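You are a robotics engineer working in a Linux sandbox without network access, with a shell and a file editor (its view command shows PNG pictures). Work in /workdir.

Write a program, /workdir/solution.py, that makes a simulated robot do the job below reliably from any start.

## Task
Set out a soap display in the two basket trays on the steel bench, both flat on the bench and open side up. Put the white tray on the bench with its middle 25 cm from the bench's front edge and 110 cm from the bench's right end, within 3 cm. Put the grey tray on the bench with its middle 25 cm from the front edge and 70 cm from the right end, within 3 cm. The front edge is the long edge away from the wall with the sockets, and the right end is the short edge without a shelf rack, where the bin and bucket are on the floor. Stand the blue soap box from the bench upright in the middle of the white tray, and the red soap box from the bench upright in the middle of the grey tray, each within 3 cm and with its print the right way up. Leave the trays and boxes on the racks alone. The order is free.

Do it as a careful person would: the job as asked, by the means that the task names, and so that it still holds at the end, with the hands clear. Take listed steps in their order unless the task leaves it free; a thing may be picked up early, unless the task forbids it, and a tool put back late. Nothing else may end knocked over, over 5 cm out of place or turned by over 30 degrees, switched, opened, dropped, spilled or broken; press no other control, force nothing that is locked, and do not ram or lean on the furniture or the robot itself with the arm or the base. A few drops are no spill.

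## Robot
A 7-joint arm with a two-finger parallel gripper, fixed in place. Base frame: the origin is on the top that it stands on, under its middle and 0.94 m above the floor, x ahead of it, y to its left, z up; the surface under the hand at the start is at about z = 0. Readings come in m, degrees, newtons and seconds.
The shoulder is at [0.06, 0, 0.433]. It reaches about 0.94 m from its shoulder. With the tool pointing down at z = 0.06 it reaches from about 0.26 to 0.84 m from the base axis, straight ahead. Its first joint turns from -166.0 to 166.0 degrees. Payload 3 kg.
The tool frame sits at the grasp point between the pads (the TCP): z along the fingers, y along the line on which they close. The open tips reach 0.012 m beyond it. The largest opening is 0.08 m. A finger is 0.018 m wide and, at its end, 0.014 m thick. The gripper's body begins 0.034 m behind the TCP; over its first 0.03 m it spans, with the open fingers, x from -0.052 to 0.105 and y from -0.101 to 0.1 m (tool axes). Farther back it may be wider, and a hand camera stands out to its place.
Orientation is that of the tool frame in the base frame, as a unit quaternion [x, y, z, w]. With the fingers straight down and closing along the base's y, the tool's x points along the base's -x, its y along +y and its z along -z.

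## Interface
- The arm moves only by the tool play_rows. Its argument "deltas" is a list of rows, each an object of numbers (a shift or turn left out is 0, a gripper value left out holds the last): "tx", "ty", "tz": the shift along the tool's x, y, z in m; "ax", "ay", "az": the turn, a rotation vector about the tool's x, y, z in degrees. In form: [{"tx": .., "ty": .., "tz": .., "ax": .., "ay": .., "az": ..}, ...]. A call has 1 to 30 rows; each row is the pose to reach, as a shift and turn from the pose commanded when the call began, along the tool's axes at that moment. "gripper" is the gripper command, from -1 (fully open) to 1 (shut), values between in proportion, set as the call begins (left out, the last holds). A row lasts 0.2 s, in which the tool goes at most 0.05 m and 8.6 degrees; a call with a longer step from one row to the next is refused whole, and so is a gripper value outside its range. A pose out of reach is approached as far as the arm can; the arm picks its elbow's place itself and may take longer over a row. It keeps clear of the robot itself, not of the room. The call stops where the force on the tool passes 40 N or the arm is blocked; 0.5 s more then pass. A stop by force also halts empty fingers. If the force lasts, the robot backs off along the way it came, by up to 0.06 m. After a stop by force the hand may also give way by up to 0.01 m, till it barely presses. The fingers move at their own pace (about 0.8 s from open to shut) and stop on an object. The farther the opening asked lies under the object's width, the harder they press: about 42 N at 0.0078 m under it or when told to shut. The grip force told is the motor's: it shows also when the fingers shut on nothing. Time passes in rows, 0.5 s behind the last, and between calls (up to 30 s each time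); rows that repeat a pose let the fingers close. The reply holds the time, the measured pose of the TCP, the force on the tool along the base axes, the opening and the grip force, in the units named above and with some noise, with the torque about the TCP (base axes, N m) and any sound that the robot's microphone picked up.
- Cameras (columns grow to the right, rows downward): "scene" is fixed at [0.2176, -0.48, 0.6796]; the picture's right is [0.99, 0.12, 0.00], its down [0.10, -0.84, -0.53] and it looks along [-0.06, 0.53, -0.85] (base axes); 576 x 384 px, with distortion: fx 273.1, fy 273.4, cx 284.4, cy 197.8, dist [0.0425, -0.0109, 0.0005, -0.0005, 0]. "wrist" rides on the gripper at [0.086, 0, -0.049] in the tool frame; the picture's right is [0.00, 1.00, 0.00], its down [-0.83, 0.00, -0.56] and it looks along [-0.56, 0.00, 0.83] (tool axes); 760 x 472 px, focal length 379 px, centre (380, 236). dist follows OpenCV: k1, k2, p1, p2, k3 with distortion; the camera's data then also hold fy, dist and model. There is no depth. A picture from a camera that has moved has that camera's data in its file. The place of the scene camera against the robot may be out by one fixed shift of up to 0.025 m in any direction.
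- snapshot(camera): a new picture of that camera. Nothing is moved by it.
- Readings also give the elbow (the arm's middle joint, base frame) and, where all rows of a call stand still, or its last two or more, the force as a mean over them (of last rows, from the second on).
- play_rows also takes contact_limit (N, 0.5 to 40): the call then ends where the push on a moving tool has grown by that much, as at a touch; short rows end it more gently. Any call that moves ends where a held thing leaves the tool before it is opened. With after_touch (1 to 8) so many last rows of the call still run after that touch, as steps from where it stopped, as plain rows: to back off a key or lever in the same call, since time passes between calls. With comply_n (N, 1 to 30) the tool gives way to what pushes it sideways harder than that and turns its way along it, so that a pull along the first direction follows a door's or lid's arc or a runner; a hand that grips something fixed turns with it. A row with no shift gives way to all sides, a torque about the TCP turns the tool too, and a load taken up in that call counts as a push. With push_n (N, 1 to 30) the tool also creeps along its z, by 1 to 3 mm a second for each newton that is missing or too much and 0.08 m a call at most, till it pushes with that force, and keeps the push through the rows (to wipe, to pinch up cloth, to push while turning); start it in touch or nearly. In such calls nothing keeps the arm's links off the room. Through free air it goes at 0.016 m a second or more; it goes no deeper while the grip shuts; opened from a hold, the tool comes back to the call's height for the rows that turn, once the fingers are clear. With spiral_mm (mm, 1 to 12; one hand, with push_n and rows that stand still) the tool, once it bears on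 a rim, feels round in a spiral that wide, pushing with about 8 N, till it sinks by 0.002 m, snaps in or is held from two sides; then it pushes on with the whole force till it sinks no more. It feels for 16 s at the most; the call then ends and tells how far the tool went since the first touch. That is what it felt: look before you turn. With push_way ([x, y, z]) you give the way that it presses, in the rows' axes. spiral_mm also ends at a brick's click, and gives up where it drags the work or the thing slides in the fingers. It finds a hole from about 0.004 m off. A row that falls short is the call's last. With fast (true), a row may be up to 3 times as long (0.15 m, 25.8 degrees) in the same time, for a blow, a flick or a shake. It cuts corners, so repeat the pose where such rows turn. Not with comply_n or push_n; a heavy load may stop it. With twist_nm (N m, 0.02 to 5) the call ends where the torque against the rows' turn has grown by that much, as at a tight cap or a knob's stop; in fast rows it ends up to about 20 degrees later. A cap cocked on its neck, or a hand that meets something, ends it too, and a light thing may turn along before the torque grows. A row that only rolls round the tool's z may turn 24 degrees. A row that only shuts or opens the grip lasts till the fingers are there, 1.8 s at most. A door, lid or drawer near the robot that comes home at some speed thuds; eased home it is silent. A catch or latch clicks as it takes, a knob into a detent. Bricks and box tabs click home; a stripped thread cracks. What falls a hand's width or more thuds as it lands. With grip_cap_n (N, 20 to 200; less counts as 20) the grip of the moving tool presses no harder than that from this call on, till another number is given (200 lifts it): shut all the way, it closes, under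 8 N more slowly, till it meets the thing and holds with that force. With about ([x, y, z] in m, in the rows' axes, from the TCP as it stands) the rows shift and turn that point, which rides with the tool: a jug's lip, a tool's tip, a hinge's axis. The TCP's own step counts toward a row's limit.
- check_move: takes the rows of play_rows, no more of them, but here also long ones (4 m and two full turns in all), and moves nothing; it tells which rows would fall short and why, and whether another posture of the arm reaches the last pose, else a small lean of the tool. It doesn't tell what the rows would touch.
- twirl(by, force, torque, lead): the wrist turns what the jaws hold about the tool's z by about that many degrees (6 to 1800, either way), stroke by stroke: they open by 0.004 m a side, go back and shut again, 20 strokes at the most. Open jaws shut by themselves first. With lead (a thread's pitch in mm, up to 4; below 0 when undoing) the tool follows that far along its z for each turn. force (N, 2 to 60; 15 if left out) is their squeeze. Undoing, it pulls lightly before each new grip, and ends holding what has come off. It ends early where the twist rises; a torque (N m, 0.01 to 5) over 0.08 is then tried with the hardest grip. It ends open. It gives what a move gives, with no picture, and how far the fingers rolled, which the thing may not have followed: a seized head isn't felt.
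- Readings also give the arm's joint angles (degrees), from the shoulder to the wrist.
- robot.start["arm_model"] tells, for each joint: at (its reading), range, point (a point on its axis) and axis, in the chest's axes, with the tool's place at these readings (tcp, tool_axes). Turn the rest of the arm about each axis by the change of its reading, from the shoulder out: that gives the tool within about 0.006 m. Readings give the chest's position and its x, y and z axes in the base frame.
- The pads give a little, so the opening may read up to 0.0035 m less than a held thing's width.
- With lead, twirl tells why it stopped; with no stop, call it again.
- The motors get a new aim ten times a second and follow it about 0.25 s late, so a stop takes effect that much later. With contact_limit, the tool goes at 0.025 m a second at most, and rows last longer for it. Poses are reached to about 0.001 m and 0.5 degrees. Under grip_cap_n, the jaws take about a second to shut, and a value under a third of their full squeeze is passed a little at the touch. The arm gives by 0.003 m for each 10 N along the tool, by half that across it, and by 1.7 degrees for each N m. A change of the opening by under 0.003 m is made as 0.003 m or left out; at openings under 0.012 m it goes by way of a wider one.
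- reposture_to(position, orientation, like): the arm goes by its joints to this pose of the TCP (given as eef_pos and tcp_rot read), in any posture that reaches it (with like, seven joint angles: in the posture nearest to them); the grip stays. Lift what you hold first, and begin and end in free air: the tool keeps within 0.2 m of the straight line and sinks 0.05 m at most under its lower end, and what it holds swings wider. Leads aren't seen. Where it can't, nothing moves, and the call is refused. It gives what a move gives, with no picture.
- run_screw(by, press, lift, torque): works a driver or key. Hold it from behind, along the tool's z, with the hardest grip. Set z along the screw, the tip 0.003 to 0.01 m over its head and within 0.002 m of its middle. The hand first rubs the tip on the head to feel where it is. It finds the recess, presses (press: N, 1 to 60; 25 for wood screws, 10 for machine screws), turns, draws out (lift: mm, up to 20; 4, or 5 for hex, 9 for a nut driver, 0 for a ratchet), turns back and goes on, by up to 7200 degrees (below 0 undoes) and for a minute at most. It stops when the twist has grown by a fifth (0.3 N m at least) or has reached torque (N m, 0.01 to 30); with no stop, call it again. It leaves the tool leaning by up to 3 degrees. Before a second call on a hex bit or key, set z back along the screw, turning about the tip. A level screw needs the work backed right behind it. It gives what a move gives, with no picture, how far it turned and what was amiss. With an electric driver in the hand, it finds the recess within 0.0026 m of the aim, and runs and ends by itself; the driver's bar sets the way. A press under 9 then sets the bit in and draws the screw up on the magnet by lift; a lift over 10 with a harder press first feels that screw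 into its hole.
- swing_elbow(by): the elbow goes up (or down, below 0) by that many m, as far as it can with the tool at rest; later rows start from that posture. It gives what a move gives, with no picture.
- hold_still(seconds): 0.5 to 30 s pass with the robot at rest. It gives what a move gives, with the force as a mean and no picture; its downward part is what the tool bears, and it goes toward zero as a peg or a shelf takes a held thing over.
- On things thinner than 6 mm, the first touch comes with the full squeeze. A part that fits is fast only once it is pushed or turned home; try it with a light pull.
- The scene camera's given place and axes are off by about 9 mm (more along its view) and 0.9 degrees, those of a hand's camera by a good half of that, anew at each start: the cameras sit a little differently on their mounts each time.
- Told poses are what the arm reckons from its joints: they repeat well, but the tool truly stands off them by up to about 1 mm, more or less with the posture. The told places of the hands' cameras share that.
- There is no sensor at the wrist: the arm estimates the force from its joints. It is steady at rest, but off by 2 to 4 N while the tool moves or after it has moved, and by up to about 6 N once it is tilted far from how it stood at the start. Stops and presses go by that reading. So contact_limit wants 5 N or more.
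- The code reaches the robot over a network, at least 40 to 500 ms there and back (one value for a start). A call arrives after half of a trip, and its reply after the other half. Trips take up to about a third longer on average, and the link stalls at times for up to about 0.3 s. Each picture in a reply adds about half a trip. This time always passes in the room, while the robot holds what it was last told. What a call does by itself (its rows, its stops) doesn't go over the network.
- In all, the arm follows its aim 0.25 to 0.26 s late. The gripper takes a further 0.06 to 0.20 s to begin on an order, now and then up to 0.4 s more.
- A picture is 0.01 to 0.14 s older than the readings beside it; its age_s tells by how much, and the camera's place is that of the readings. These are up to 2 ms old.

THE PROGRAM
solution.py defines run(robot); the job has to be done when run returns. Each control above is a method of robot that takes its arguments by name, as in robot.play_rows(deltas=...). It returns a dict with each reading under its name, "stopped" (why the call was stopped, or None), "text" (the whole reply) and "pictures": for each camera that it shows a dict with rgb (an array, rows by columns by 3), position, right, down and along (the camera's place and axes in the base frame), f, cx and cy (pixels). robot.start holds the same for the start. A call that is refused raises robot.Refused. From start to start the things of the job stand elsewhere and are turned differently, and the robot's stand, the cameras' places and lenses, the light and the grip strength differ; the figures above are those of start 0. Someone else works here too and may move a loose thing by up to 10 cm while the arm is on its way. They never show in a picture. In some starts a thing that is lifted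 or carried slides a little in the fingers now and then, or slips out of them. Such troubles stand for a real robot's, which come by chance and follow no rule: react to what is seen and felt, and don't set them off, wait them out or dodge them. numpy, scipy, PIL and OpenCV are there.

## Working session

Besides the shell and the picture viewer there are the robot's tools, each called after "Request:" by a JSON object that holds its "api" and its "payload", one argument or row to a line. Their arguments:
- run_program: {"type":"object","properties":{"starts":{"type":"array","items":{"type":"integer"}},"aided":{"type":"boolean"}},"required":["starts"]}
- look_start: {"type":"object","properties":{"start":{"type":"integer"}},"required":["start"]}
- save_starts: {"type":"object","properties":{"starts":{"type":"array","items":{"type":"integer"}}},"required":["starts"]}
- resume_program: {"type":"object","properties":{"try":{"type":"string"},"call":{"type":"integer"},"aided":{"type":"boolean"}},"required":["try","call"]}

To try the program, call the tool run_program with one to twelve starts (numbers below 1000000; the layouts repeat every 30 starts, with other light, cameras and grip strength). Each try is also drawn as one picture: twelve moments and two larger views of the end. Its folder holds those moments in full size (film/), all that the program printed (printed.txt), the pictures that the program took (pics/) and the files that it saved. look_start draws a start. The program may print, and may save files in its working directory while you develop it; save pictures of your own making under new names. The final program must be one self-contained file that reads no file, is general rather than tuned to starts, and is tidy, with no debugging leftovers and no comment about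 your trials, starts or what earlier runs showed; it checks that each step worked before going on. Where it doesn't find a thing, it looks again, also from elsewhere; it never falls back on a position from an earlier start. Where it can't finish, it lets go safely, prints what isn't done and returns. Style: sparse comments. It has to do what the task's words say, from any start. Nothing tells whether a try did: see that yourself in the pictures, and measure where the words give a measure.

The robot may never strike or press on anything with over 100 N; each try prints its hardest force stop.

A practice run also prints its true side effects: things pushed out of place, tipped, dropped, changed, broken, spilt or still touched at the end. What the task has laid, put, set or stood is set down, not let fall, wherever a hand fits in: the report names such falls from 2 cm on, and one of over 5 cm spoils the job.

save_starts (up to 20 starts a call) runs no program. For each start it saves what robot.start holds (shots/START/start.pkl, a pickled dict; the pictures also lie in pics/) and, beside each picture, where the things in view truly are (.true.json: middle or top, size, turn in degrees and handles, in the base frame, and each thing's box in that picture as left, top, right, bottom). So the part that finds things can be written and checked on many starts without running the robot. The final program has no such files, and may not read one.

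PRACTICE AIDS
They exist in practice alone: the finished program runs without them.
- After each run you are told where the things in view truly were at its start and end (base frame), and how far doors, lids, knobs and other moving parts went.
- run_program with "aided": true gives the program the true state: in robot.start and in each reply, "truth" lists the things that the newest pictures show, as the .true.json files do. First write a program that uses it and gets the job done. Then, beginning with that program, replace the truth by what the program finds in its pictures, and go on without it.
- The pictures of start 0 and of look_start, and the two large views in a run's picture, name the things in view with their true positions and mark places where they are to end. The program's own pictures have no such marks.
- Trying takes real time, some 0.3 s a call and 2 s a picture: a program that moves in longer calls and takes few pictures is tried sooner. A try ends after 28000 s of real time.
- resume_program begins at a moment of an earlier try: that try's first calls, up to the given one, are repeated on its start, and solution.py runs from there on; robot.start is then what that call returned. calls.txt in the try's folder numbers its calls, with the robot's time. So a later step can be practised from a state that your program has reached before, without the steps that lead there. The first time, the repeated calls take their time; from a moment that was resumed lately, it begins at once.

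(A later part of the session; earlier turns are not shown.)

View /workdir/view/m_scene0.png

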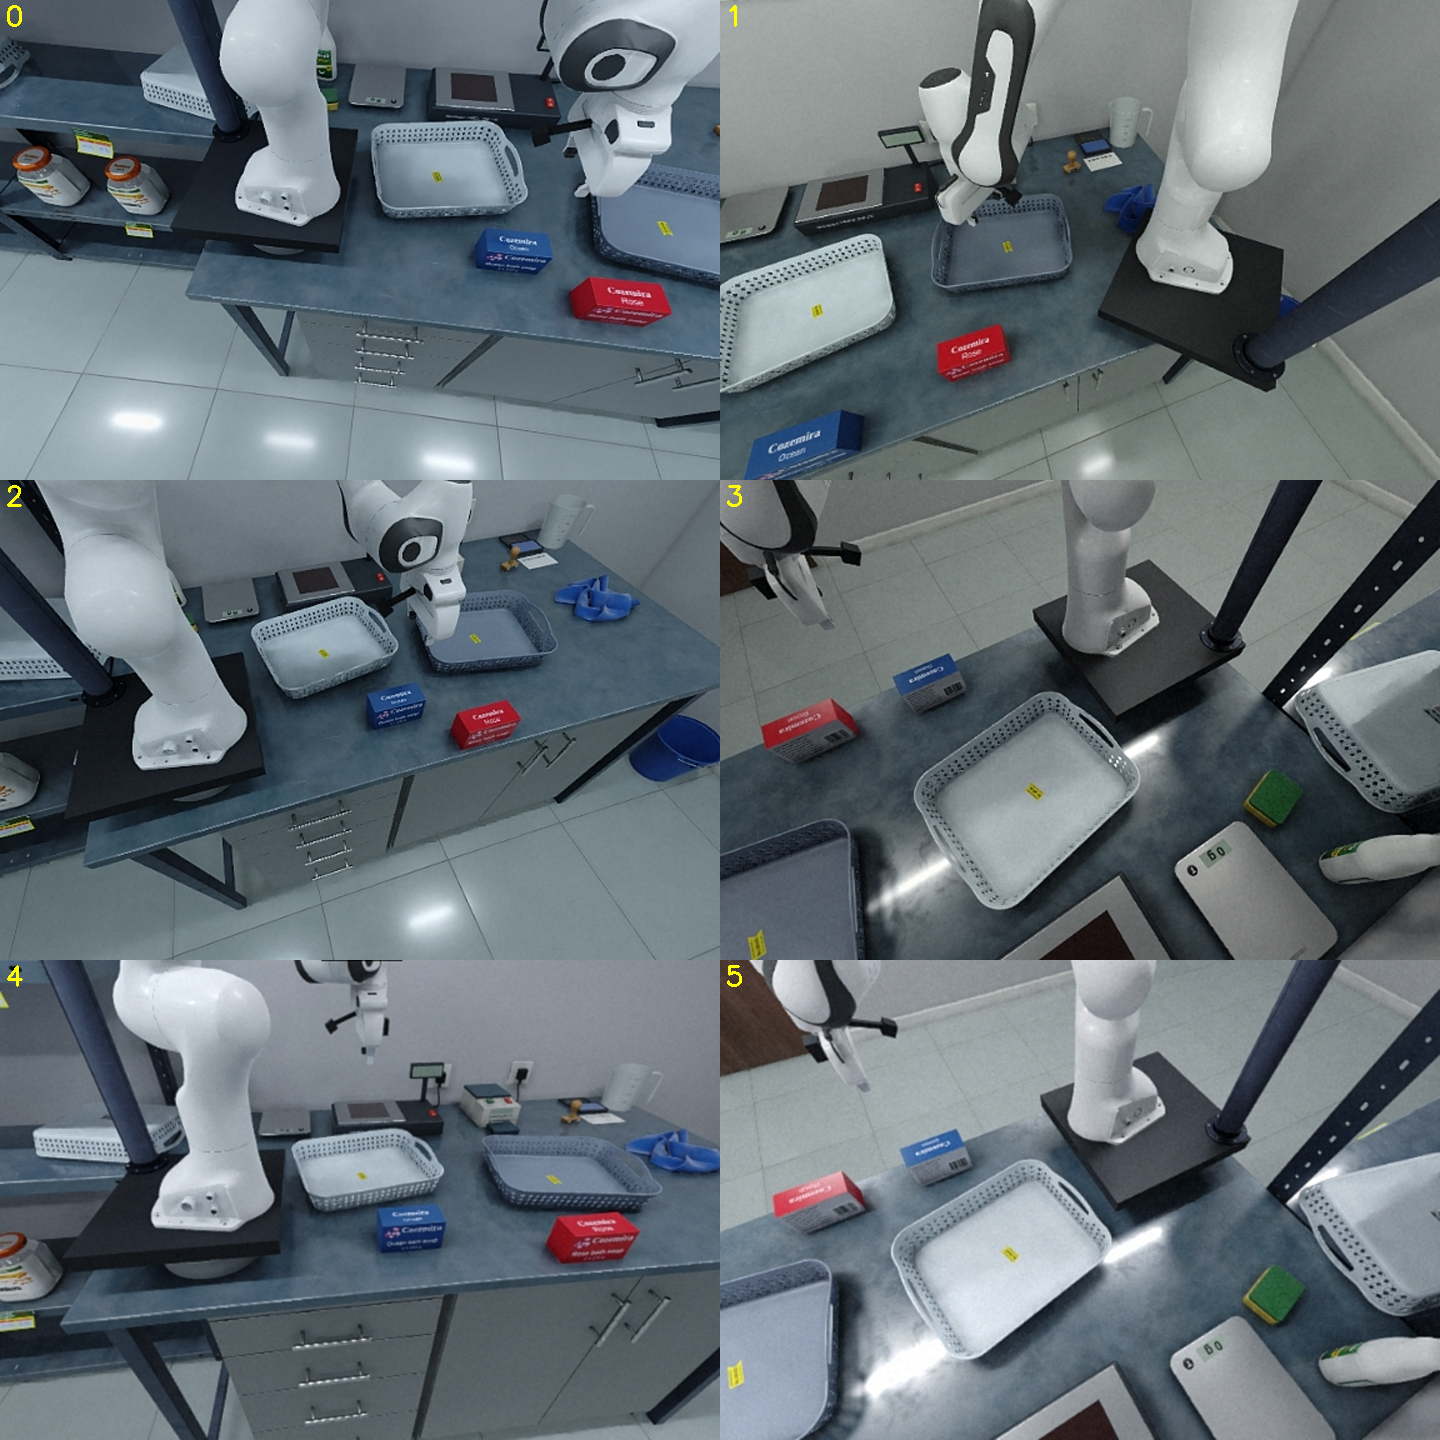

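View /workdir/view/m_scene1.png

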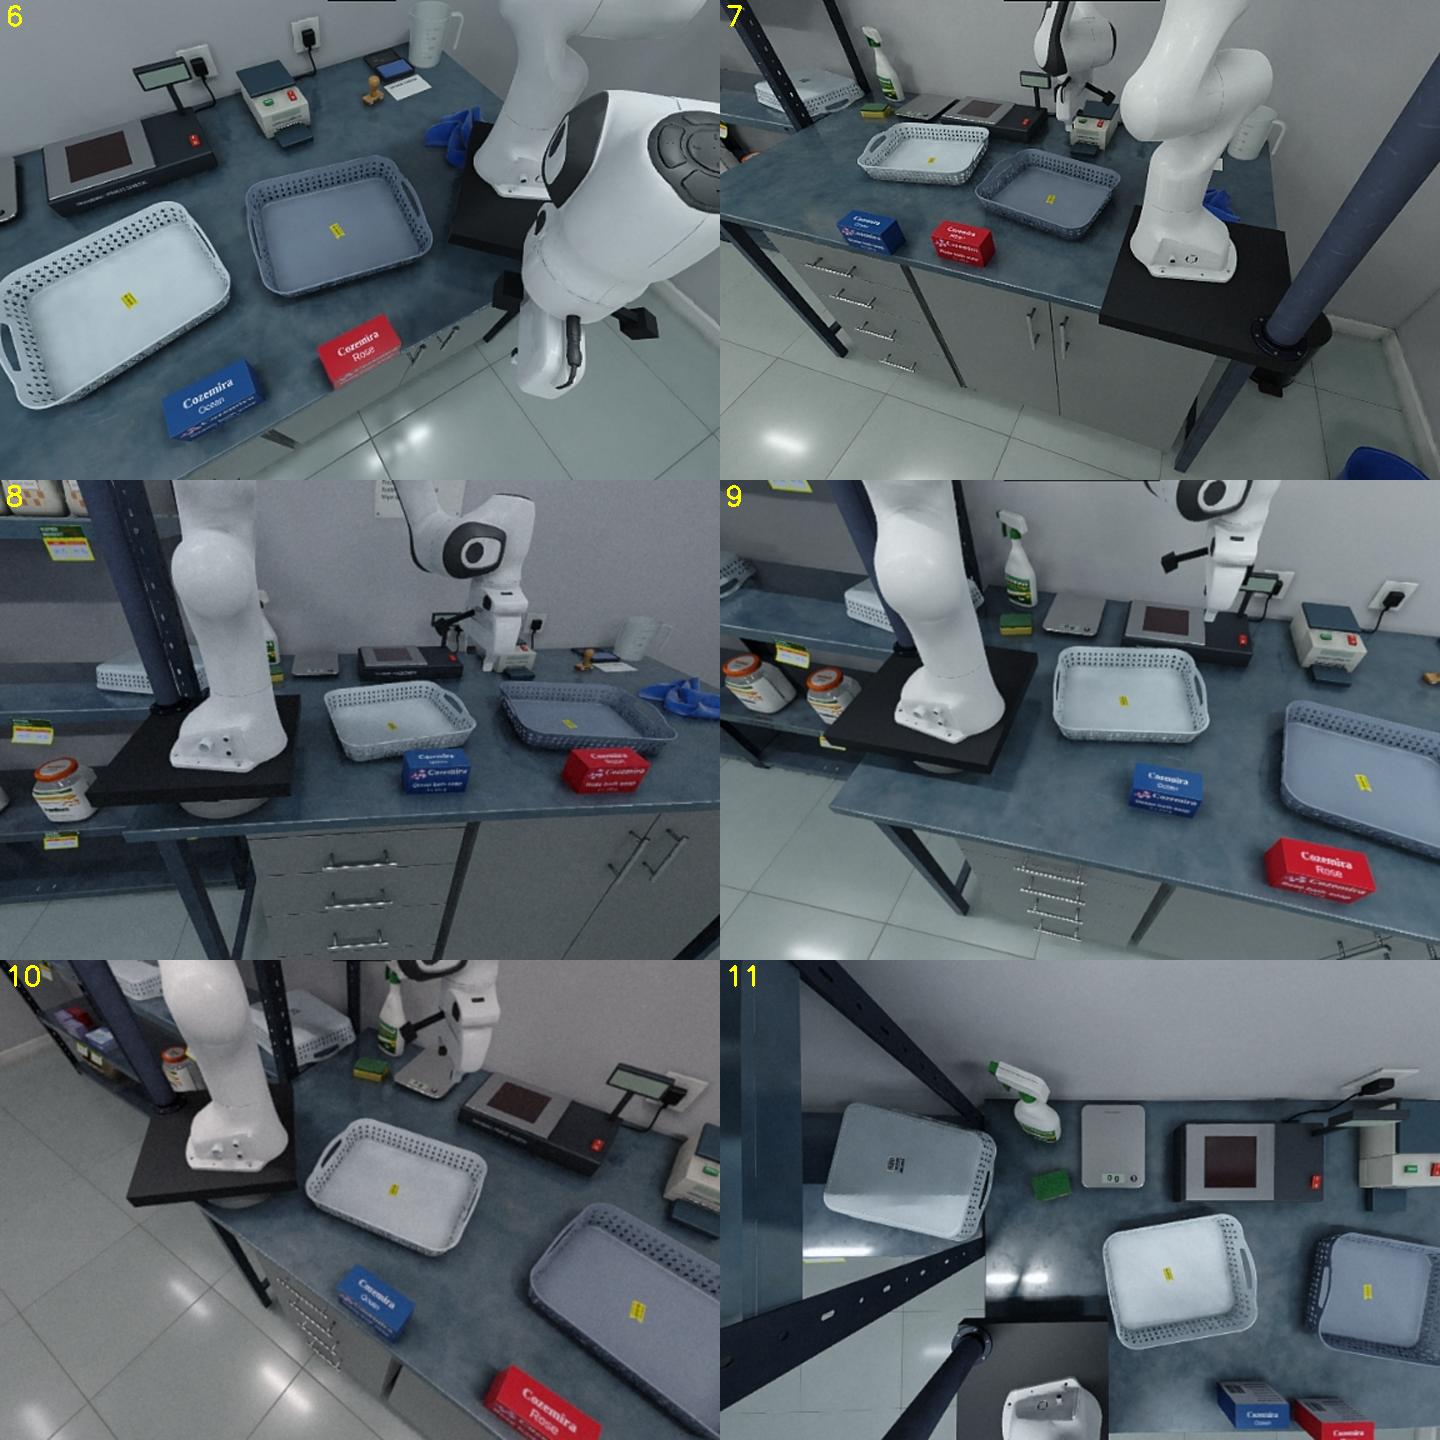

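View /workdir/view/m_scene4.png

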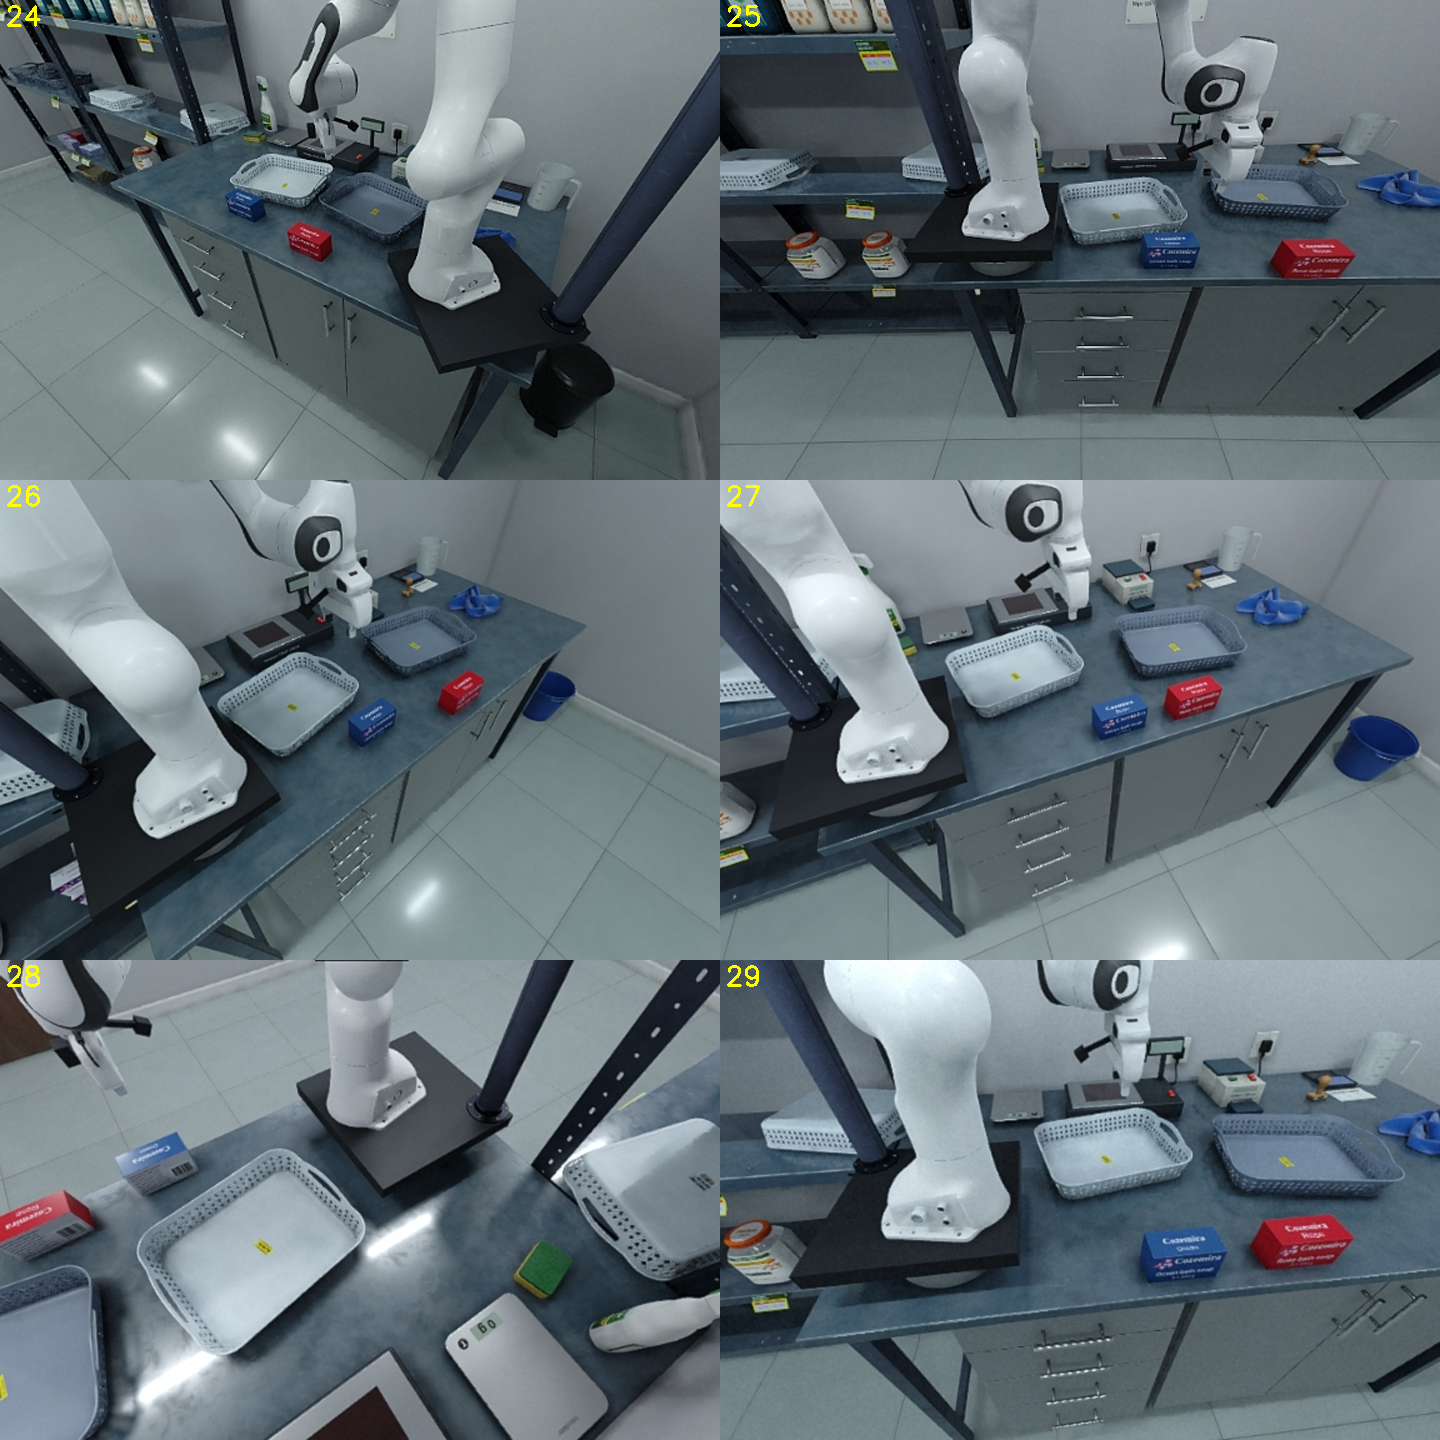

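View /workdir/view/m_wrist1.png

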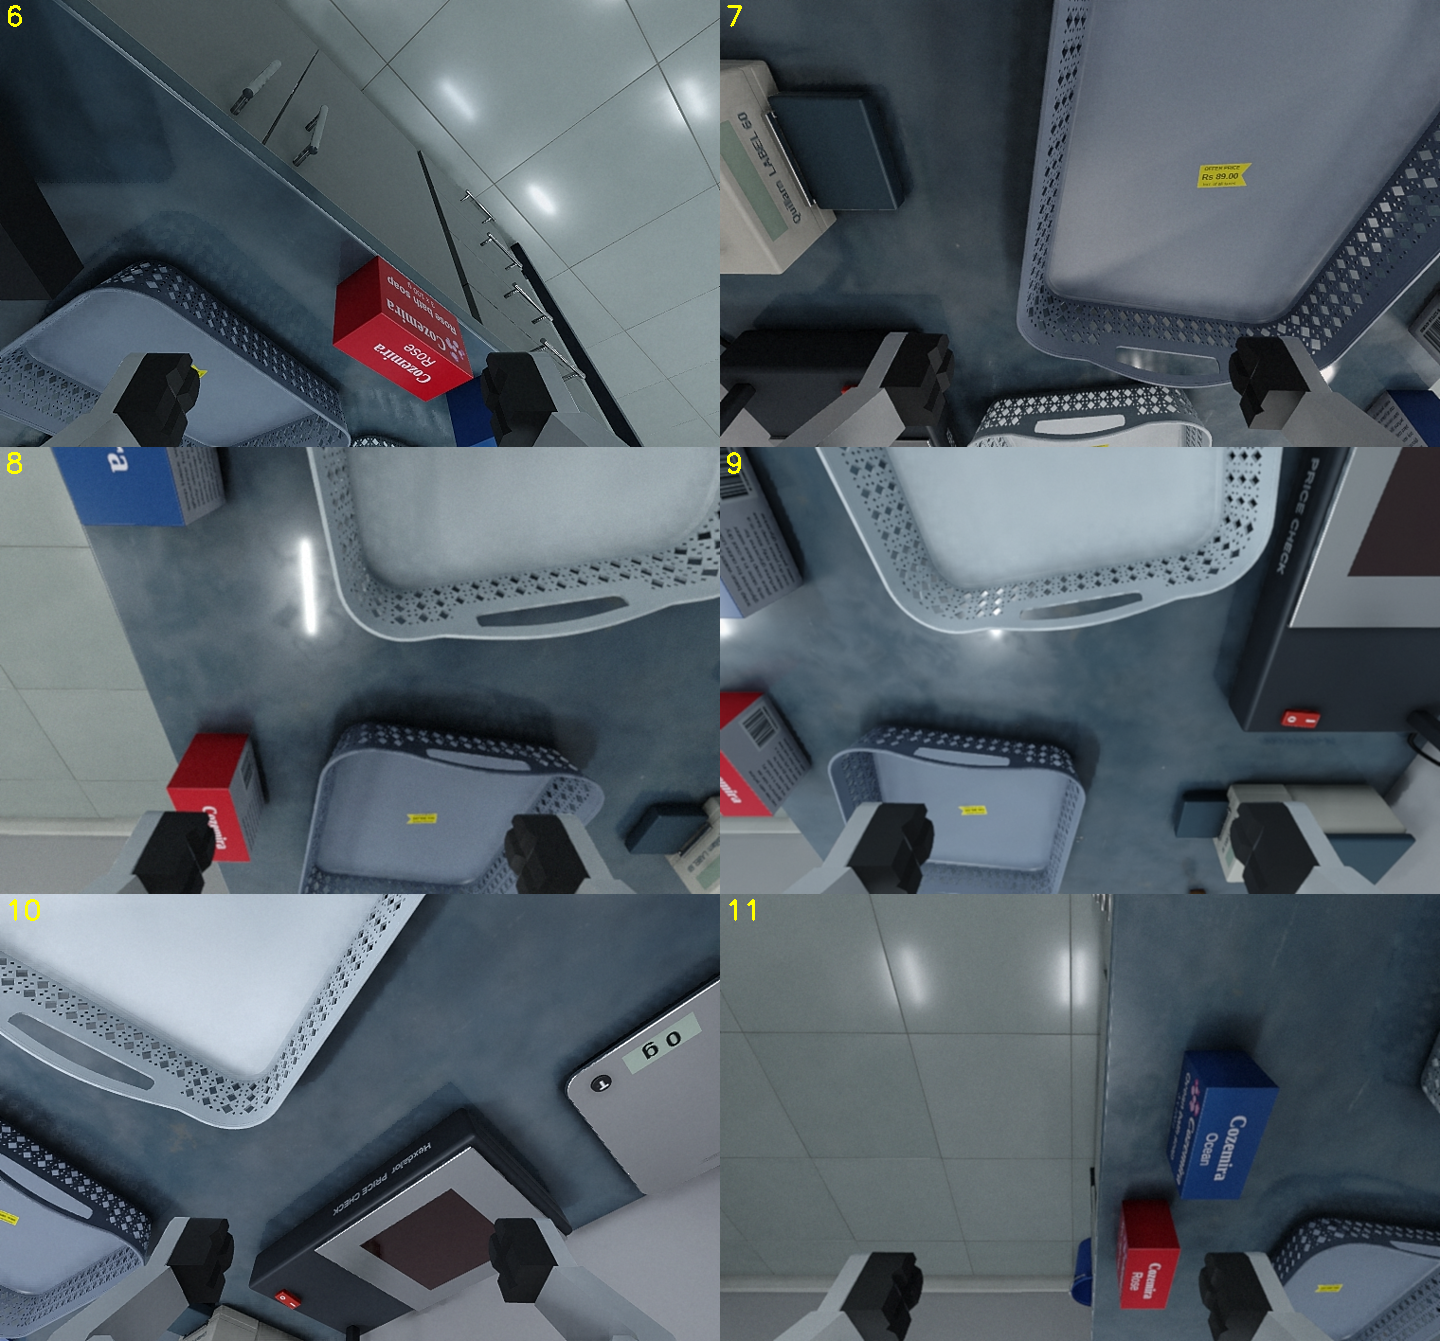

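```bash
cd /workdir; cat > solution.py <<'E'
import numpy as np, pickle, time
from scipy.spatial.transform import Rotation as Rot
DOWN=np.array([[-1.,0,0],[0,1,0],[0,0,-1]])
def rz(a): return Rot.from_euler('z',a,degrees=True).as_matrix()
def ry(a): return Rot.from_euler('y',a,degrees=True).as_matrix()
def run(robot):
    st={'r':robot.start}
    log=[]
    def move(p,R,**kw):
        r=st['r']; p0=np.array(r['eef_pos']); R0=Rot.from_quat(r['tcp_rot']).as_matrix()
        d=R0.T@(np.array(p)-p0); w=Rot.from_matrix(R0.T@R).as_rotvec(degrees=True)
        n=int(max(np.linalg.norm(d)/0.04,np.linalg.norm(w)/7.5))+1
        rows=[dict(zip(['tx','ty','tz','ax','ay','az'],map(float,np.r_[d,w]*(i+1)/n))) for i in range(n)]
        t=time.time()
        st['r']=robot.play_rows(deltas=rows,**kw)
        print('move',time.time()-t,st['r']['text'],list(st['r'].keys()),list(st['r'].get('pictures',{}).keys()),np.round(p,4))
    def snap(c='wrist'):
        t=time.time()
        r=robot.snapshot(camera=c)
        print('snap',time.time()-t,r['text'],list(r.keys()))
        log.append(r)
    p=np.array(robot.start['eef_pos'])
    move([p[0],p[1],0.4],DOWN)
    for az in (-35,0,35):
        move(rz(az)@[0.38,0,0.6],rz(az)@ry(15)@DOWN)
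        snap()
    snap('scene')
    print(robot.check_move(deltas=[dict(tx=-0.9)]))
    pickle.dump(log,open('log.pkl','wb'))
E
```

```text
(no output)
```

Request:
{"api": "run_program", "payload": {
  "starts": [0],
  "aided": true
}}

```text
start 0: the program ran to its end; ended at 8 s after 9 calls; force stops 0; side effects: none; picture: runs/004_start0/film.png
truly, at the start (base frame, m): basket tray middle [0.37, 0.176, 0.038], turned 10.0 degrees; stocking bench top top [0.677, 0.223, 0.0], turned 0.0 degrees; basket tray middle [0.897, 0.073, 0.038], turned -10.0 degrees; soap box middle [0.516, -0.06, 0.038], turned 0.0 degrees; tray top [0.37, 0.176, 0.003], turned 10.0 degrees; soap box middle [0.707, -0.154, 0.038], turned 0.0 degrees; grey tray top [0.897, 0.073, 0.003], turned -10.0 degrees
truly, at the end (base frame, m): basket tray middle [0.37, 0.176, 0.038], turned 10.0 degrees; stocking bench top top [0.677, 0.223, 0.0], turned 0.0 degrees; basket tray middle [0.897, 0.073, 0.038], turned -10.0 degrees; soap box middle [0.516, -0.06, 0.038], turned 0.0 degrees; tray top [0.37, 0.176, 0.003], turned 10.0 degrees; soap box middle [0.707, -0.154, 0.038], turned 0.0 degrees; grey tray top [0.897, 0.073, 0.003], turned -10.0 degrees
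out the tool's z of: [210.0, -300.0]
chest position: [0.0, -0.0, 0.433]
chest axes: [[1.0, 0.0001, 0.0], [-0.0001, 1.0, 0.0], [0.0, 0.0, 1.0]] ['stopped', 'text', 'clock', 'eef_pos', 'tcp_rot', 'ft_force', 'torque', 'finger_gap', 'gripper_force', 'joint angles', 'elbow', "joints allow a turn about the tool's z of", 'chest position', 'chest axes', 'truth', 'pictures'] [] [0.38 0.   0.6 ]
snap 1.3000824451446533 taken ['stopped', 'text', 'taken', 'truth', 'pictures']
move 1.2273621559143066 clock: 7.9
eef_pos: [0.3114, 0.2184, 0.6001]
tcp_rot: [-0.297, 0.946, -0.041, -0.126]
ft_force: [1.3, -0.8, 0.4]
torque: [0.24, -0.06, 0.05]
finger_gap: 0.08
gripper_force: 0.1
joint angles: [13.6, -31.7, 19.2, 120.5, 8.5, 105.0, -4.9]
elbow: [-0.0439, 0.003, 0.7433]
joints allow a turn about the tool's z of: [100.0, -290.0]
chest position: [0.0, -0.0, 0.433]
chest axes: [[1.0, 0.0001, 0.0], [-0.0001, 1.0, 0.0], [0.0, 0.0, 1.0]] ['stopped', 'text', 'clock', 'eef_pos', 'tcp_rot', 'ft_force', 'torque', 'finger_gap', 'gripper_force', 'joint angles', 'elbow', "joints allow a turn about the tool's z of", 'chest position', 'chest axes', 'truth', 'pictures'] [] [0.3113 0.218  0.6   ]
snap 0.9298644065856934 taken ['stopped', 'text', 'taken', 'truth', 'pictures']
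snap 0.7786118984222412 taken ['stopped', 'text', 'taken', 'truth', 'pictures']
{'stopped': None, 'text': 'would fall short: row 1 (row 1: the arm is stretched; short by 0.531 m and 0.0 degrees; no clear posture reaches the last pose from here)', 'would fall short': 'row 1 (row 1: the arm is stretched; short by 0.531 m and 0.0 degrees; no clear posture reaches the last pose from here)', 'truth': [{'name': 'basket tray', 'centre': [0.37, 0.176, 0.038], 'size': [0.362, 0.294, 0.076], 'yaw': 10.0, 'tilt': 0, 'foot_top_z': [0.0, 0.076]}, {'name': 'stocking bench top', 'top': [0.677, 0.223, 0.0], 'size': [1.69, 0.896], 'yaw': 0.0}, {'name': 'basket tray', 'centre': [0.897, 0.073, 0.038], 'size': [0.362, 0.294, 0.076], 'yaw': -10.0, 'tilt': 0, 'foot_top_z': [0.0, 0.076]}, {'name': 'soap box', 'centre': [0.516, -0.06, 0.038], 'size': [0.13, 0.06, 0.075], 'yaw': 0.0, 'tilt': 0, 'foot_top_z': [0.0, 0.075]}, {'name': 'tray', 'top': [0.37, 0.176, 0.003], 'size': [0.294, 0.234], 'yaw': 10.0}, {'name': 'soap box', 'centre': [0.707, -0.154, 0.038], 'size': [0.13, 0.06, 0.075], 'yaw': 0.0, 'tilt': 0, 'foot_top_z': [0.0, 0.075]}, {'name': 'grey tray', 'top': [0.897, 0.073, 0.003], 'size': [0.294, 0.234], 'yaw': -10.0}], 'pictures': {}}
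```

```bash
cd /workdir; ls -R runs/004_start0 | head -50; cat runs/004_start0/calls.txt | cut -c1-200; python3 - <<'E'
import pickle,cv2,numpy as np
L=pickle.load(open('runs/004_start0/log.pkl','rb'))
ims=[cv2.resize(list(r['pictures'].values())[0]['rgb'][:,:,::-1],(760,472)) for r in L]
cv2.imwrite('view/a.png',np.vstack([np.hstack(ims[:2]),np.hstack(ims[2:])]))
print({k:v for k,v in L[0]['pictures']['wrist'].items() if k!='rgb'})
E
```

```text
runs/004_start0:
calls.txt
film
film.png
log.pkl
pics
printed.txt
solution.py

runs/004_start0/film:
00_0s.png
01_0s.png
02_6s.png
03_6s.png
04_6s.png
05_6s.png
06_8s.png
07_8s.png
08_8s.png
09_8s.png
10_8s.png
11_8s.png

runs/004_start0/pics:
000_scene.json
000_scene.png
000_wrist.json
000_wrist.png
003_wrist.json
003_wrist.png
006_wrist.json
006_wrist.png
008_wrist.json
008_wrist.png
009_scene.json
009_scene.png
1 1.6 s play_rows
2 4.2 s play_rows
3 4.2 s snapshot
4 6.0 s play_rows
5 6.1 s snapshot
6 7.9 s play_rows
7 8.0 s snapshot
8 8.1 s snapshot
9 8.2 s check_move
{'position': array([ 0.2545, -0.1777,  0.6699]), 'right': array([0.5728, 0.8197, 0.0029]), 'down': array([ 0.7725, -0.541 ,  0.3326]), 'along': array([ 0.2742, -0.1883, -0.9431]), 'f': 378.6, 'cx': 380.0, 'cy': 236.0, 'age_s': 0.042}
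```

View /workdir/view/a.png

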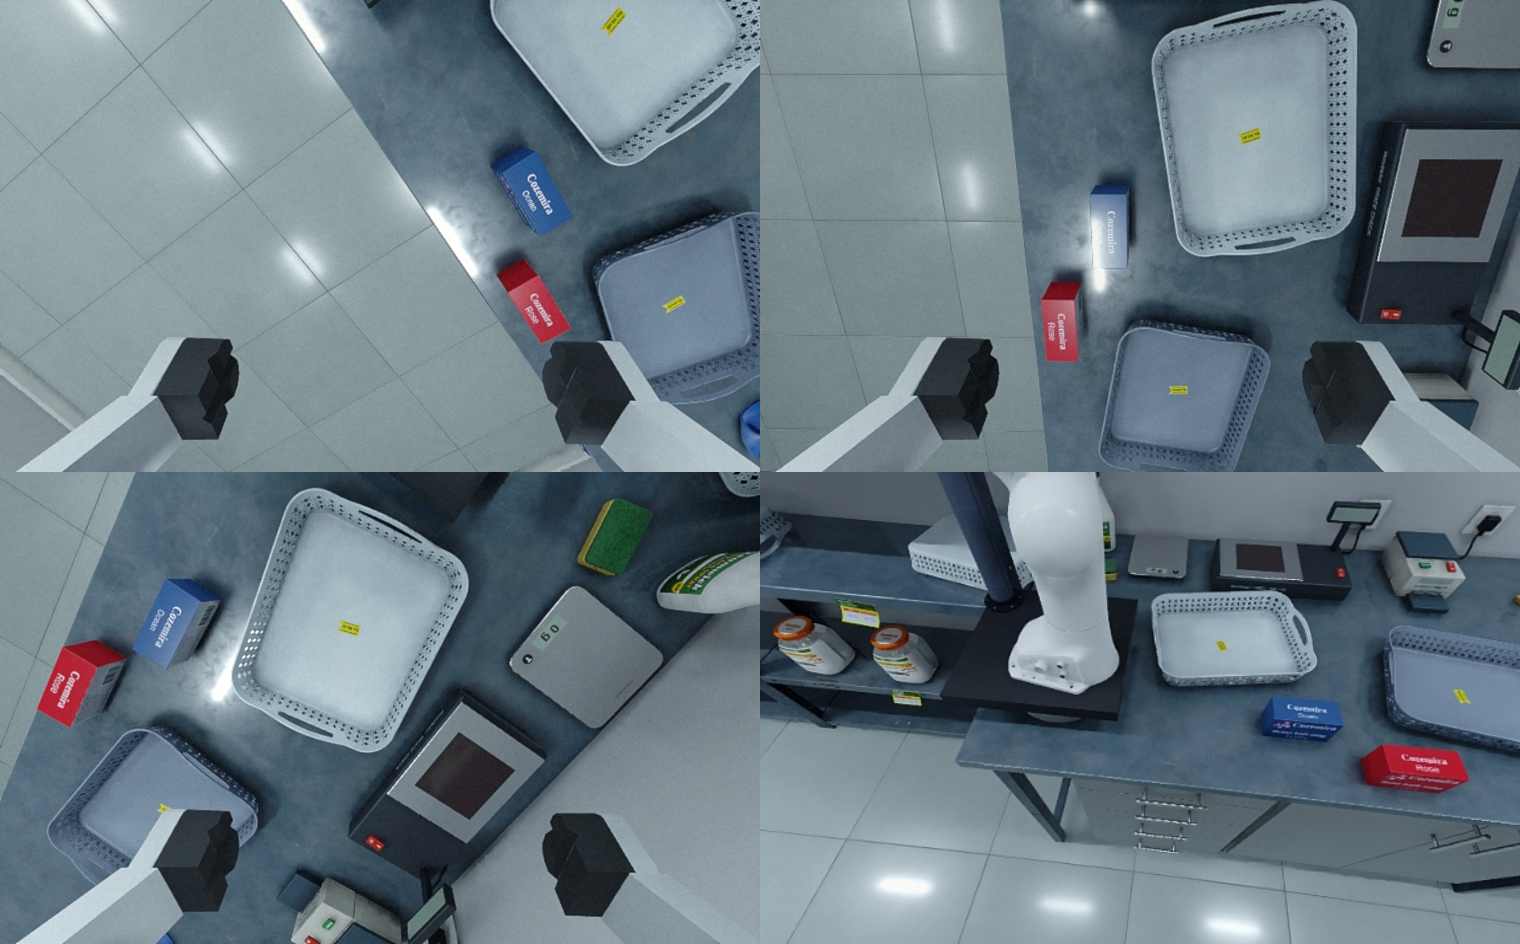

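```bash
cd /workdir; cat > solution.py <<'E'
import numpy as np, pickle, time, json
from scipy.spatial.transform import Rotation as Rot
DOWN=np.array([[-1.,0,0],[0,1,0],[0,0,-1]])
S=np.array([0.06,0,0])
def rz(a): return Rot.from_euler('z',a,degrees=True).as_matrix()
def ry(a): return Rot.from_euler('y',a,degrees=True).as_matrix()
def run(robot):
    st={'r':robot.start}
    log=[]
    def move(p,R,**kw):
        r=st['r']; p0=np.array(r['eef_pos']); R0=Rot.from_quat(r['tcp_rot']).as_matrix()
        p=np.array(p,float)
        a0,a1=[np.arctan2(q[1],q[0]-0.06) for q in (p0,p)]
        r0,r1=[np.hypot(q[1],q[0]-0.06) for q in (p0,p)]
        w=Rot.from_matrix(R0.T@R).as_rotvec(degrees=True)
        L=np.linalg.norm([r1-r0,max(r0,r1)*(a1-a0),p[2]-p0[2]])
        n=int(max(L/0.045,np.linalg.norm(w)/8))+1
        rows=[]
        for t in (np.arange(n)+1)/n:
            a=a0+t*(a1-a0); rr=r0+t*(r1-r0)
            q=np.array([0.06+rr*np.cos(a),rr*np.sin(a),p0[2]+t*(p[2]-p0[2])])
            rows.append(dict(zip(['tx','ty','tz','ax','ay','az'],map(float,np.r_[R0.T@(q-p0),w*t]))))
        r=st['r']=robot.play_rows(deltas=rows,**kw)
        e=np.linalg.norm(r['eef_pos']-p)
        if e>0.003 or r['stopped']: print('move',r['stopped'],np.round(p,3),r['eef_pos'],r['joint angles'])
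    def snap(tag):
        r=robot.snapshot(camera='wrist')
        pic={k:v for k,v in r['pictures']['wrist'].items()}
        log.append(dict(tag=tag,pic=pic,truth=r['truth'],reading={k:v for k,v in st['r'].items() if k not in('truth','pictures','text')}))
        return r['truth']
    def look(az,r,z,tilt,tag,roll=0):
        move(S+rz(az)@[r,0,z],rz(az+roll)@ry(-tilt)@DOWN)
        return snap(tag)
    p=np.array(robot.start['eef_pos'])
    move([p[0],p[1],0.35],DOWN)
    T=[]
    sg=1 if p[1]>0 else -1
    for az in (40*sg,0,-40*sg):
        T+=look(az,0.36,0.58,-12,'survey')
    b=[t for t in T if t['name'].startswith('stocking')][0]
    yaw=b['yaw']; c=np.array(b['top'])
    rob=rz(-yaw)@(S-c)
    wrap=lambda a:(a+180)%360-180
    if rob[0]<0:
        look(wrap(yaw+15),0.62,0.55,20,'end')
        look(wrap(yaw-2),0.62,0.5,20,'end')
    else:
        look(wrap(yaw+100),0.36,0.55,-25,'end')
        look(wrap(yaw+80),0.33,0.5,-25,'end')
    things={}
    T=look(wrap(yaw+(15 if rob[0]<0 else 165)),0.42,0.55,-18,'over')
    T+=look(wrap(yaw+(10 if rob[0]<0 else 170)),0.62,0.48,-12,'over')
    for t in T:
        if t['name'] in('basket tray','soap box'): things[tuple(t['centre'])]=t
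    for k,t in sorted(things.items(),key=lambda kv:-np.hypot(*kv[0][:2])):
        q=np.array(k)-S; az=np.degrees(np.arctan2(q[1],q[0])); r=np.hypot(q[0],q[1])
        if t['name']=='soap box':
            roll=(t['yaw']-az+90)%180-90
            look(az,r-0.02,0.2,0,'box',roll)
        else:
            look(az,min(max(r,0.33),0.7),0.36,-20 if r<0.7 else -5,'tray')
    pickle.dump(log,open('log.pkl','wb'))
E
```

```text
(no output)
```

Request:
{"api": "run_program", "payload": {
  "starts": [0,1,7,10,24,11],
  "aided": true
}}

```text
start 0: the program ran to its end; ended at 25 s after 23 calls; force stops 0; side effects: none; picture: runs/005_start0/film.png
truly, at the start (base frame, m): basket tray middle [0.37, 0.176, 0.038], turned 10.0 degrees; stocking bench top top [0.677, 0.223, 0.0], turned 0.0 degrees; basket tray middle [0.897, 0.073, 0.038], turned -10.0 degrees; soap box middle [0.516, -0.06, 0.038], turned 0.0 degrees; tray top [0.37, 0.176, 0.003], turned 10.0 degrees; soap box middle [0.707, -0.154, 0.038], turned 0.0 degrees; grey tray top [0.897, 0.073, 0.003], turned -10.0 degrees
truly, at the end (base frame, m): basket tray middle [0.37, 0.176, 0.038], turned 10.0 degrees; stocking bench top top [0.677, 0.223, 0.0], turned 0.0 degrees; basket tray middle [0.897, 0.073, 0.038], turned -10.0 degrees; soap box middle [0.516, -0.06, 0.038], turned 0.0 degrees; tray top [0.37, 0.176, 0.003], turned 10.0 degrees; soap box middle [0.707, -0.154, 0.038], turned 0.0 degrees; grey tray top [0.897, 0.073, 0.003], turned -10.0 degrees

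start 1: the program ran to its end; ended at 30 s after 23 calls; force stops 0; side effects: none; picture: runs/005_start1/film.png
truly, at the start (base frame, m): basket tray middle [0.78, 0.468, 0.038], turned -125.0 degrees; stocking bench top top [0.669, 0.212, 0.0], turned -135.0 degrees; basket tray middle [0.479, 0.103, 0.038], turned -145.0 degrees; soap box middle [0.517, 0.648, 0.038], turned -135.0 degrees; tray top [0.78, 0.468, 0.003], turned -125.0 degrees; soap box middle [0.355, 0.393, 0.038], turned -135.0 degrees; grey tray top [0.479, 0.103, 0.003], turned -145.0 degrees; print key middle [0.702, -0.108, 0.081], slid to -0.0 (shut 0.0, open 0.003); printer switch middle [0.656, -0.154, 0.08], turned to 8.0 degrees (shut 8.0, open -8.0); price checker switch middle [0.829, 0.059, 0.06], turned to 8.0 degrees (shut 8.0, open -8.0); label printer middle [0.702, -0.15, 0.038], turned -135.0 degrees; printer lid middle [0.752, -0.2, 0.082], turned to -0.0 degrees (shut 0.0, open 100.0)
truly, at the end (base frame, m): basket tray middle [0.78, 0.468, 0.038], turned -125.0 degrees; stocking bench top top [0.669, 0.212, 0.0], turned -135.0 degrees; basket tray middle [0.479, 0.103, 0.038], turned -145.0 degrees; soap box middle [0.517, 0.648, 0.038], turned -135.0 degrees; tray top [0.78, 0.468, 0.003], turned -125.0 degrees; soap box middle [0.355, 0.393, 0.038], turned -135.0 degrees; grey tray top [0.479, 0.103, 0.003], turned -145.0 degrees; print key middle [0.702, -0.108, 0.081], slid to -0.0 (shut 0.0, open 0.003); printer switch middle [0.656, -0.154, 0.08], turned to 8.0 degrees (shut 8.0, open -8.0)
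truly, parts that move: print key slides from 0 (shut) to 3 (open) mm: -0 at the start, -0 to -0 on the way, -0 at the end; printer switch turns from 8 (shut) to -8 (open) degrees: 8 at the start, 8 to 8 on the way, 8 at the end; price checker switch turns from 8 (shut) to -8 (open) degrees: 8 at the start, 8 to 8 on the way, 8 at the end; printer lid turns from 0 (shut) to 100 (open) degrees: -0 at the start, -0 to -0 on the way, -0 at the end

start 7: the program ran to its end; ended at 30 s after 23 calls; force stops 0; side effects: none; picture: runs/005_start7/film.png
truly, at the start (base frame, m): basket tray middle [0.871, -0.292, 0.038], turned -170.0 degrees; stocking bench top top [0.623, -0.323, 0.0], turned 180.0 degrees; basket tray middle [0.409, -0.208, 0.038], turned 170.0 degrees; soap box middle [0.778, 0.102, 0.038], turned 180.0 degrees; tray top [0.871, -0.292, 0.003], turned -170.0 degrees; soap box middle [0.533, 0.069, 0.038], turned 180.0 degrees; grey tray top [0.409, -0.208, 0.003], turned 170.0 degrees; printer switch middle [0.355, -0.573, 0.08], turned to 8.0 degrees (shut 8.0, open -8.0); label printer middle [0.39, -0.603, 0.038], turned 180.0 degrees; printer lid middle [0.39, -0.673, 0.082], turned to -0.0 degrees (shut 0.0, open 100.0); price checker switch middle [0.628, -0.545, 0.06], turned to 8.0 degrees (shut 8.0, open -8.0); microfibre cloth middle [-0.031, -0.276, 0.018], its own corners [[0.088, -0.312, 0.004], [-0.059, -0.37, 0.003], [-0.102, -0.21, 0.003], [-0.008, -0.223, 0.032]], 33% lying open
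truly, at the end (base frame, m): basket tray middle [0.871, -0.292, 0.038], turned -170.0 degrees; stocking bench top top [0.623, -0.323, 0.0], turned 180.0 degrees; basket tray middle [0.409, -0.208, 0.038], turned 170.0 degrees; soap box middle [0.778, 0.102, 0.038], turned 180.0 degrees; tray top [0.871, -0.292, 0.003], turned -170.0 degrees; soap box middle [0.533, 0.069, 0.038], turned 180.0 degrees; grey tray top [0.409, -0.208, 0.003], turned 170.0 degrees
truly, parts that move: printer switch turns from 8 (shut) to -8 (open) degrees: 8 at the start, 8 to 8 on the way, 8 at the end; printer lid turns from 0 (shut) to 100 (open) degrees: -0 at the start, -0 to -0 on the way, -0 at the end; price checker switch turns from 8 (shut) to -8 (open) degrees: 8 at the start, 8 to 8 on the way, 8 at the end
move None [ 0.123 -0.355  0.55 ] [0.1251, -0.3559, 0.5488] [-65.3, -19.0, -12.3, 118.5, -2.3, 105.3, 3.5]
move None [ 0.466 -0.109  0.55 ] [0.4656, -0.1063, 0.5518] [-35.2, -14.1, 18.1, 113.0, 3.3, 98.5, -3.7]
move None [ 0.671 -0.108  0.48 ] [0.6689, -0.107, 0.4825] [-30.1, 20.7, 24.7, 83.1, -7.4, 89.7, 4.8]

start 10: the program ran to its end; ended at 29 s after 23 calls; force stops 0; side effects: none; picture: runs/005_start10/film.png
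truly, at the start (base frame, m): basket tray middle [0.371, -0.114, 0.038], turned -35.0 degrees; stocking bench top top [0.707, -0.25, 0.0], turned -45.0 degrees; basket tray middle [0.762, -0.462, 0.038], turned -55.0 degrees; soap box middle [0.273, -0.395, 0.038], turned -45.0 degrees; tray top [0.371, -0.114, 0.003], turned -35.0 degrees; soap box middle [0.49, -0.599, 0.038], turned -45.0 degrees; grey tray top [0.762, -0.462, 0.003], turned -55.0 degrees; kitchen scale tare button middle [0.558, 0.233, 0.019], slid to -0.0 (shut 0.0, open 0.002); price checker middle [0.799, 0.043, 0.095], turned -45.0 degrees; kitchen scale middle [0.58, 0.332, 0.009], turned -45.0 degrees; price checker switch middle [0.86, -0.09, 0.06], turned to 8.0 degrees (shut 8.0, open -8.0)
truly, at the end (base frame, m): basket tray middle [0.371, -0.114, 0.038], turned -35.0 degrees; stocking bench top top [0.707, -0.25, 0.0], turned -45.0 degrees; basket tray middle [0.762, -0.462, 0.038], turned -55.0 degrees; soap box middle [0.273, -0.395, 0.038], turned -45.0 degrees; tray top [0.371, -0.114, 0.003], turned -35.0 degrees; soap box middle [0.49, -0.599, 0.038], turned -45.0 degrees; grey tray top [0.762, -0.462, 0.003], turned -55.0 degrees
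truly, parts that move: kitchen scale tare button slides from 0 (shut) to 2 (open) mm: -0 at the start, -0 to -0 on the way, -0 at the end; price checker switch turns from 8 (shut) to -8 (open) degrees: 8 at the start, 8 to 8 on the way, 8 at the end

start 24: the program ran to its end; ended at 36 s after 23 calls; force stops 0; side effects: none; picture: runs/005_start24/film.png
truly, at the start (base frame, m): basket tray middle [0.404, -0.748, 0.038], turned 145.0 degrees; stocking bench top top [0.212, -0.669, 0.0], turned 135.0 degrees; basket tray middle [0.086, -0.469, 0.038], turned 125.0 degrees; soap box middle [0.557, -0.574, 0.038], turned 135.0 degrees; tray top [0.404, -0.748, 0.003], turned 145.0 degrees; soap box middle [0.351, -0.308, 0.038], turned 135.0 degrees; grey tray top [0.086, -0.469, 0.003], turned 125.0 degrees
truly, at the end (base frame, m): basket tray middle [0.404, -0.748, 0.038], turned 145.0 degrees; stocking bench top top [0.212, -0.669, 0.0], turned 135.0 degrees; basket tray middle [0.086, -0.469, 0.038], turned 125.0 degrees; soap box middle [0.557, -0.574, 0.038], turned 135.0 degrees; soap box middle [0.351, -0.308, 0.038], turned 135.0 degrees; grey tray top [0.086, -0.469, 0.003], turned 125.0 degrees
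truly, parts that move: printer switch turns from 8 (shut) to -8 (open) degrees: 8 at the start, 8 to 8 on the way, 8 at the end
move None [-0.146 -0.295  0.55 ] [-0.1482, -0.2941, 0.5533] [-89.4, -22.3, -29.8, 118.0, -6.7, 106.4, 9.8]

start 11: the program ran to its end; ended at 27 s after 23 calls; force stops 0; side effects: none; picture: runs/005_start11/film.png
truly, at the start (base frame, m): basket tray middle [0.333, 0.297, 0.038], turned 10.0 degrees; stocking bench top top [0.677, 0.323, 0.0], turned 0.0 degrees; basket tray middle [0.87, 0.25, 0.038], turned -10.0 degrees; soap box middle [0.524, -0.023, 0.038], turned 0.0 degrees; tray top [0.333, 0.297, 0.003], turned 10.0 degrees; soap box middle [0.734, -0.069, 0.038], turned 0.0 degrees; grey tray top [0.87, 0.25, 0.003], turned -10.0 degrees
truly, at the end (base frame, m): basket tray middle [0.333, 0.297, 0.038], turned 10.0 degrees; stocking bench top top [0.677, 0.323, 0.0], turned 0.0 degrees; basket tray middle [0.87, 0.25, 0.038], turned -10.0 degrees; soap box middle [0.524, -0.023, 0.038], turned 0.0 degrees; tray top [0.333, 0.297, 0.003], turned 10.0 degrees; soap box middle [0.734, -0.069, 0.038], turned 0.0 degrees; grey tray top [0.87, 0.25, 0.003], turned -10.0 degrees; kitchen scale tare button middle [0.23, 0.559, 0.019], slid to -0.0 (shut 0.0, open 0.002)
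truly, parts that move: kitchen scale tare button slides from 0 (shut) to 2 (open) mm: -0 at the start, -0 to -0 on the way, -0 at the end
```

```bash
cd /workdir; cat > dev/mont.py <<'E'
import pickle,cv2,numpy as np,sys
L=pickle.load(open(sys.argv[1]+'/log.pkl','rb'))
ims=[cv2.resize(r['pic']['rgb'][:,:,::-1],(507,315),interpolation=cv2.INTER_AREA) for r in L]
while len(ims)%3: ims.append(ims[0]*0)
cv2.imwrite('view/a.png',np.vstack([np.hstack(ims[i:i+3]) for i in range(0,len(ims),3)]))
E
python3 dev/mont.py runs/005_start1; cp view/a.png view/b.png; python3 dev/mont.py runs/005_start11
```

```text
(no output)
```

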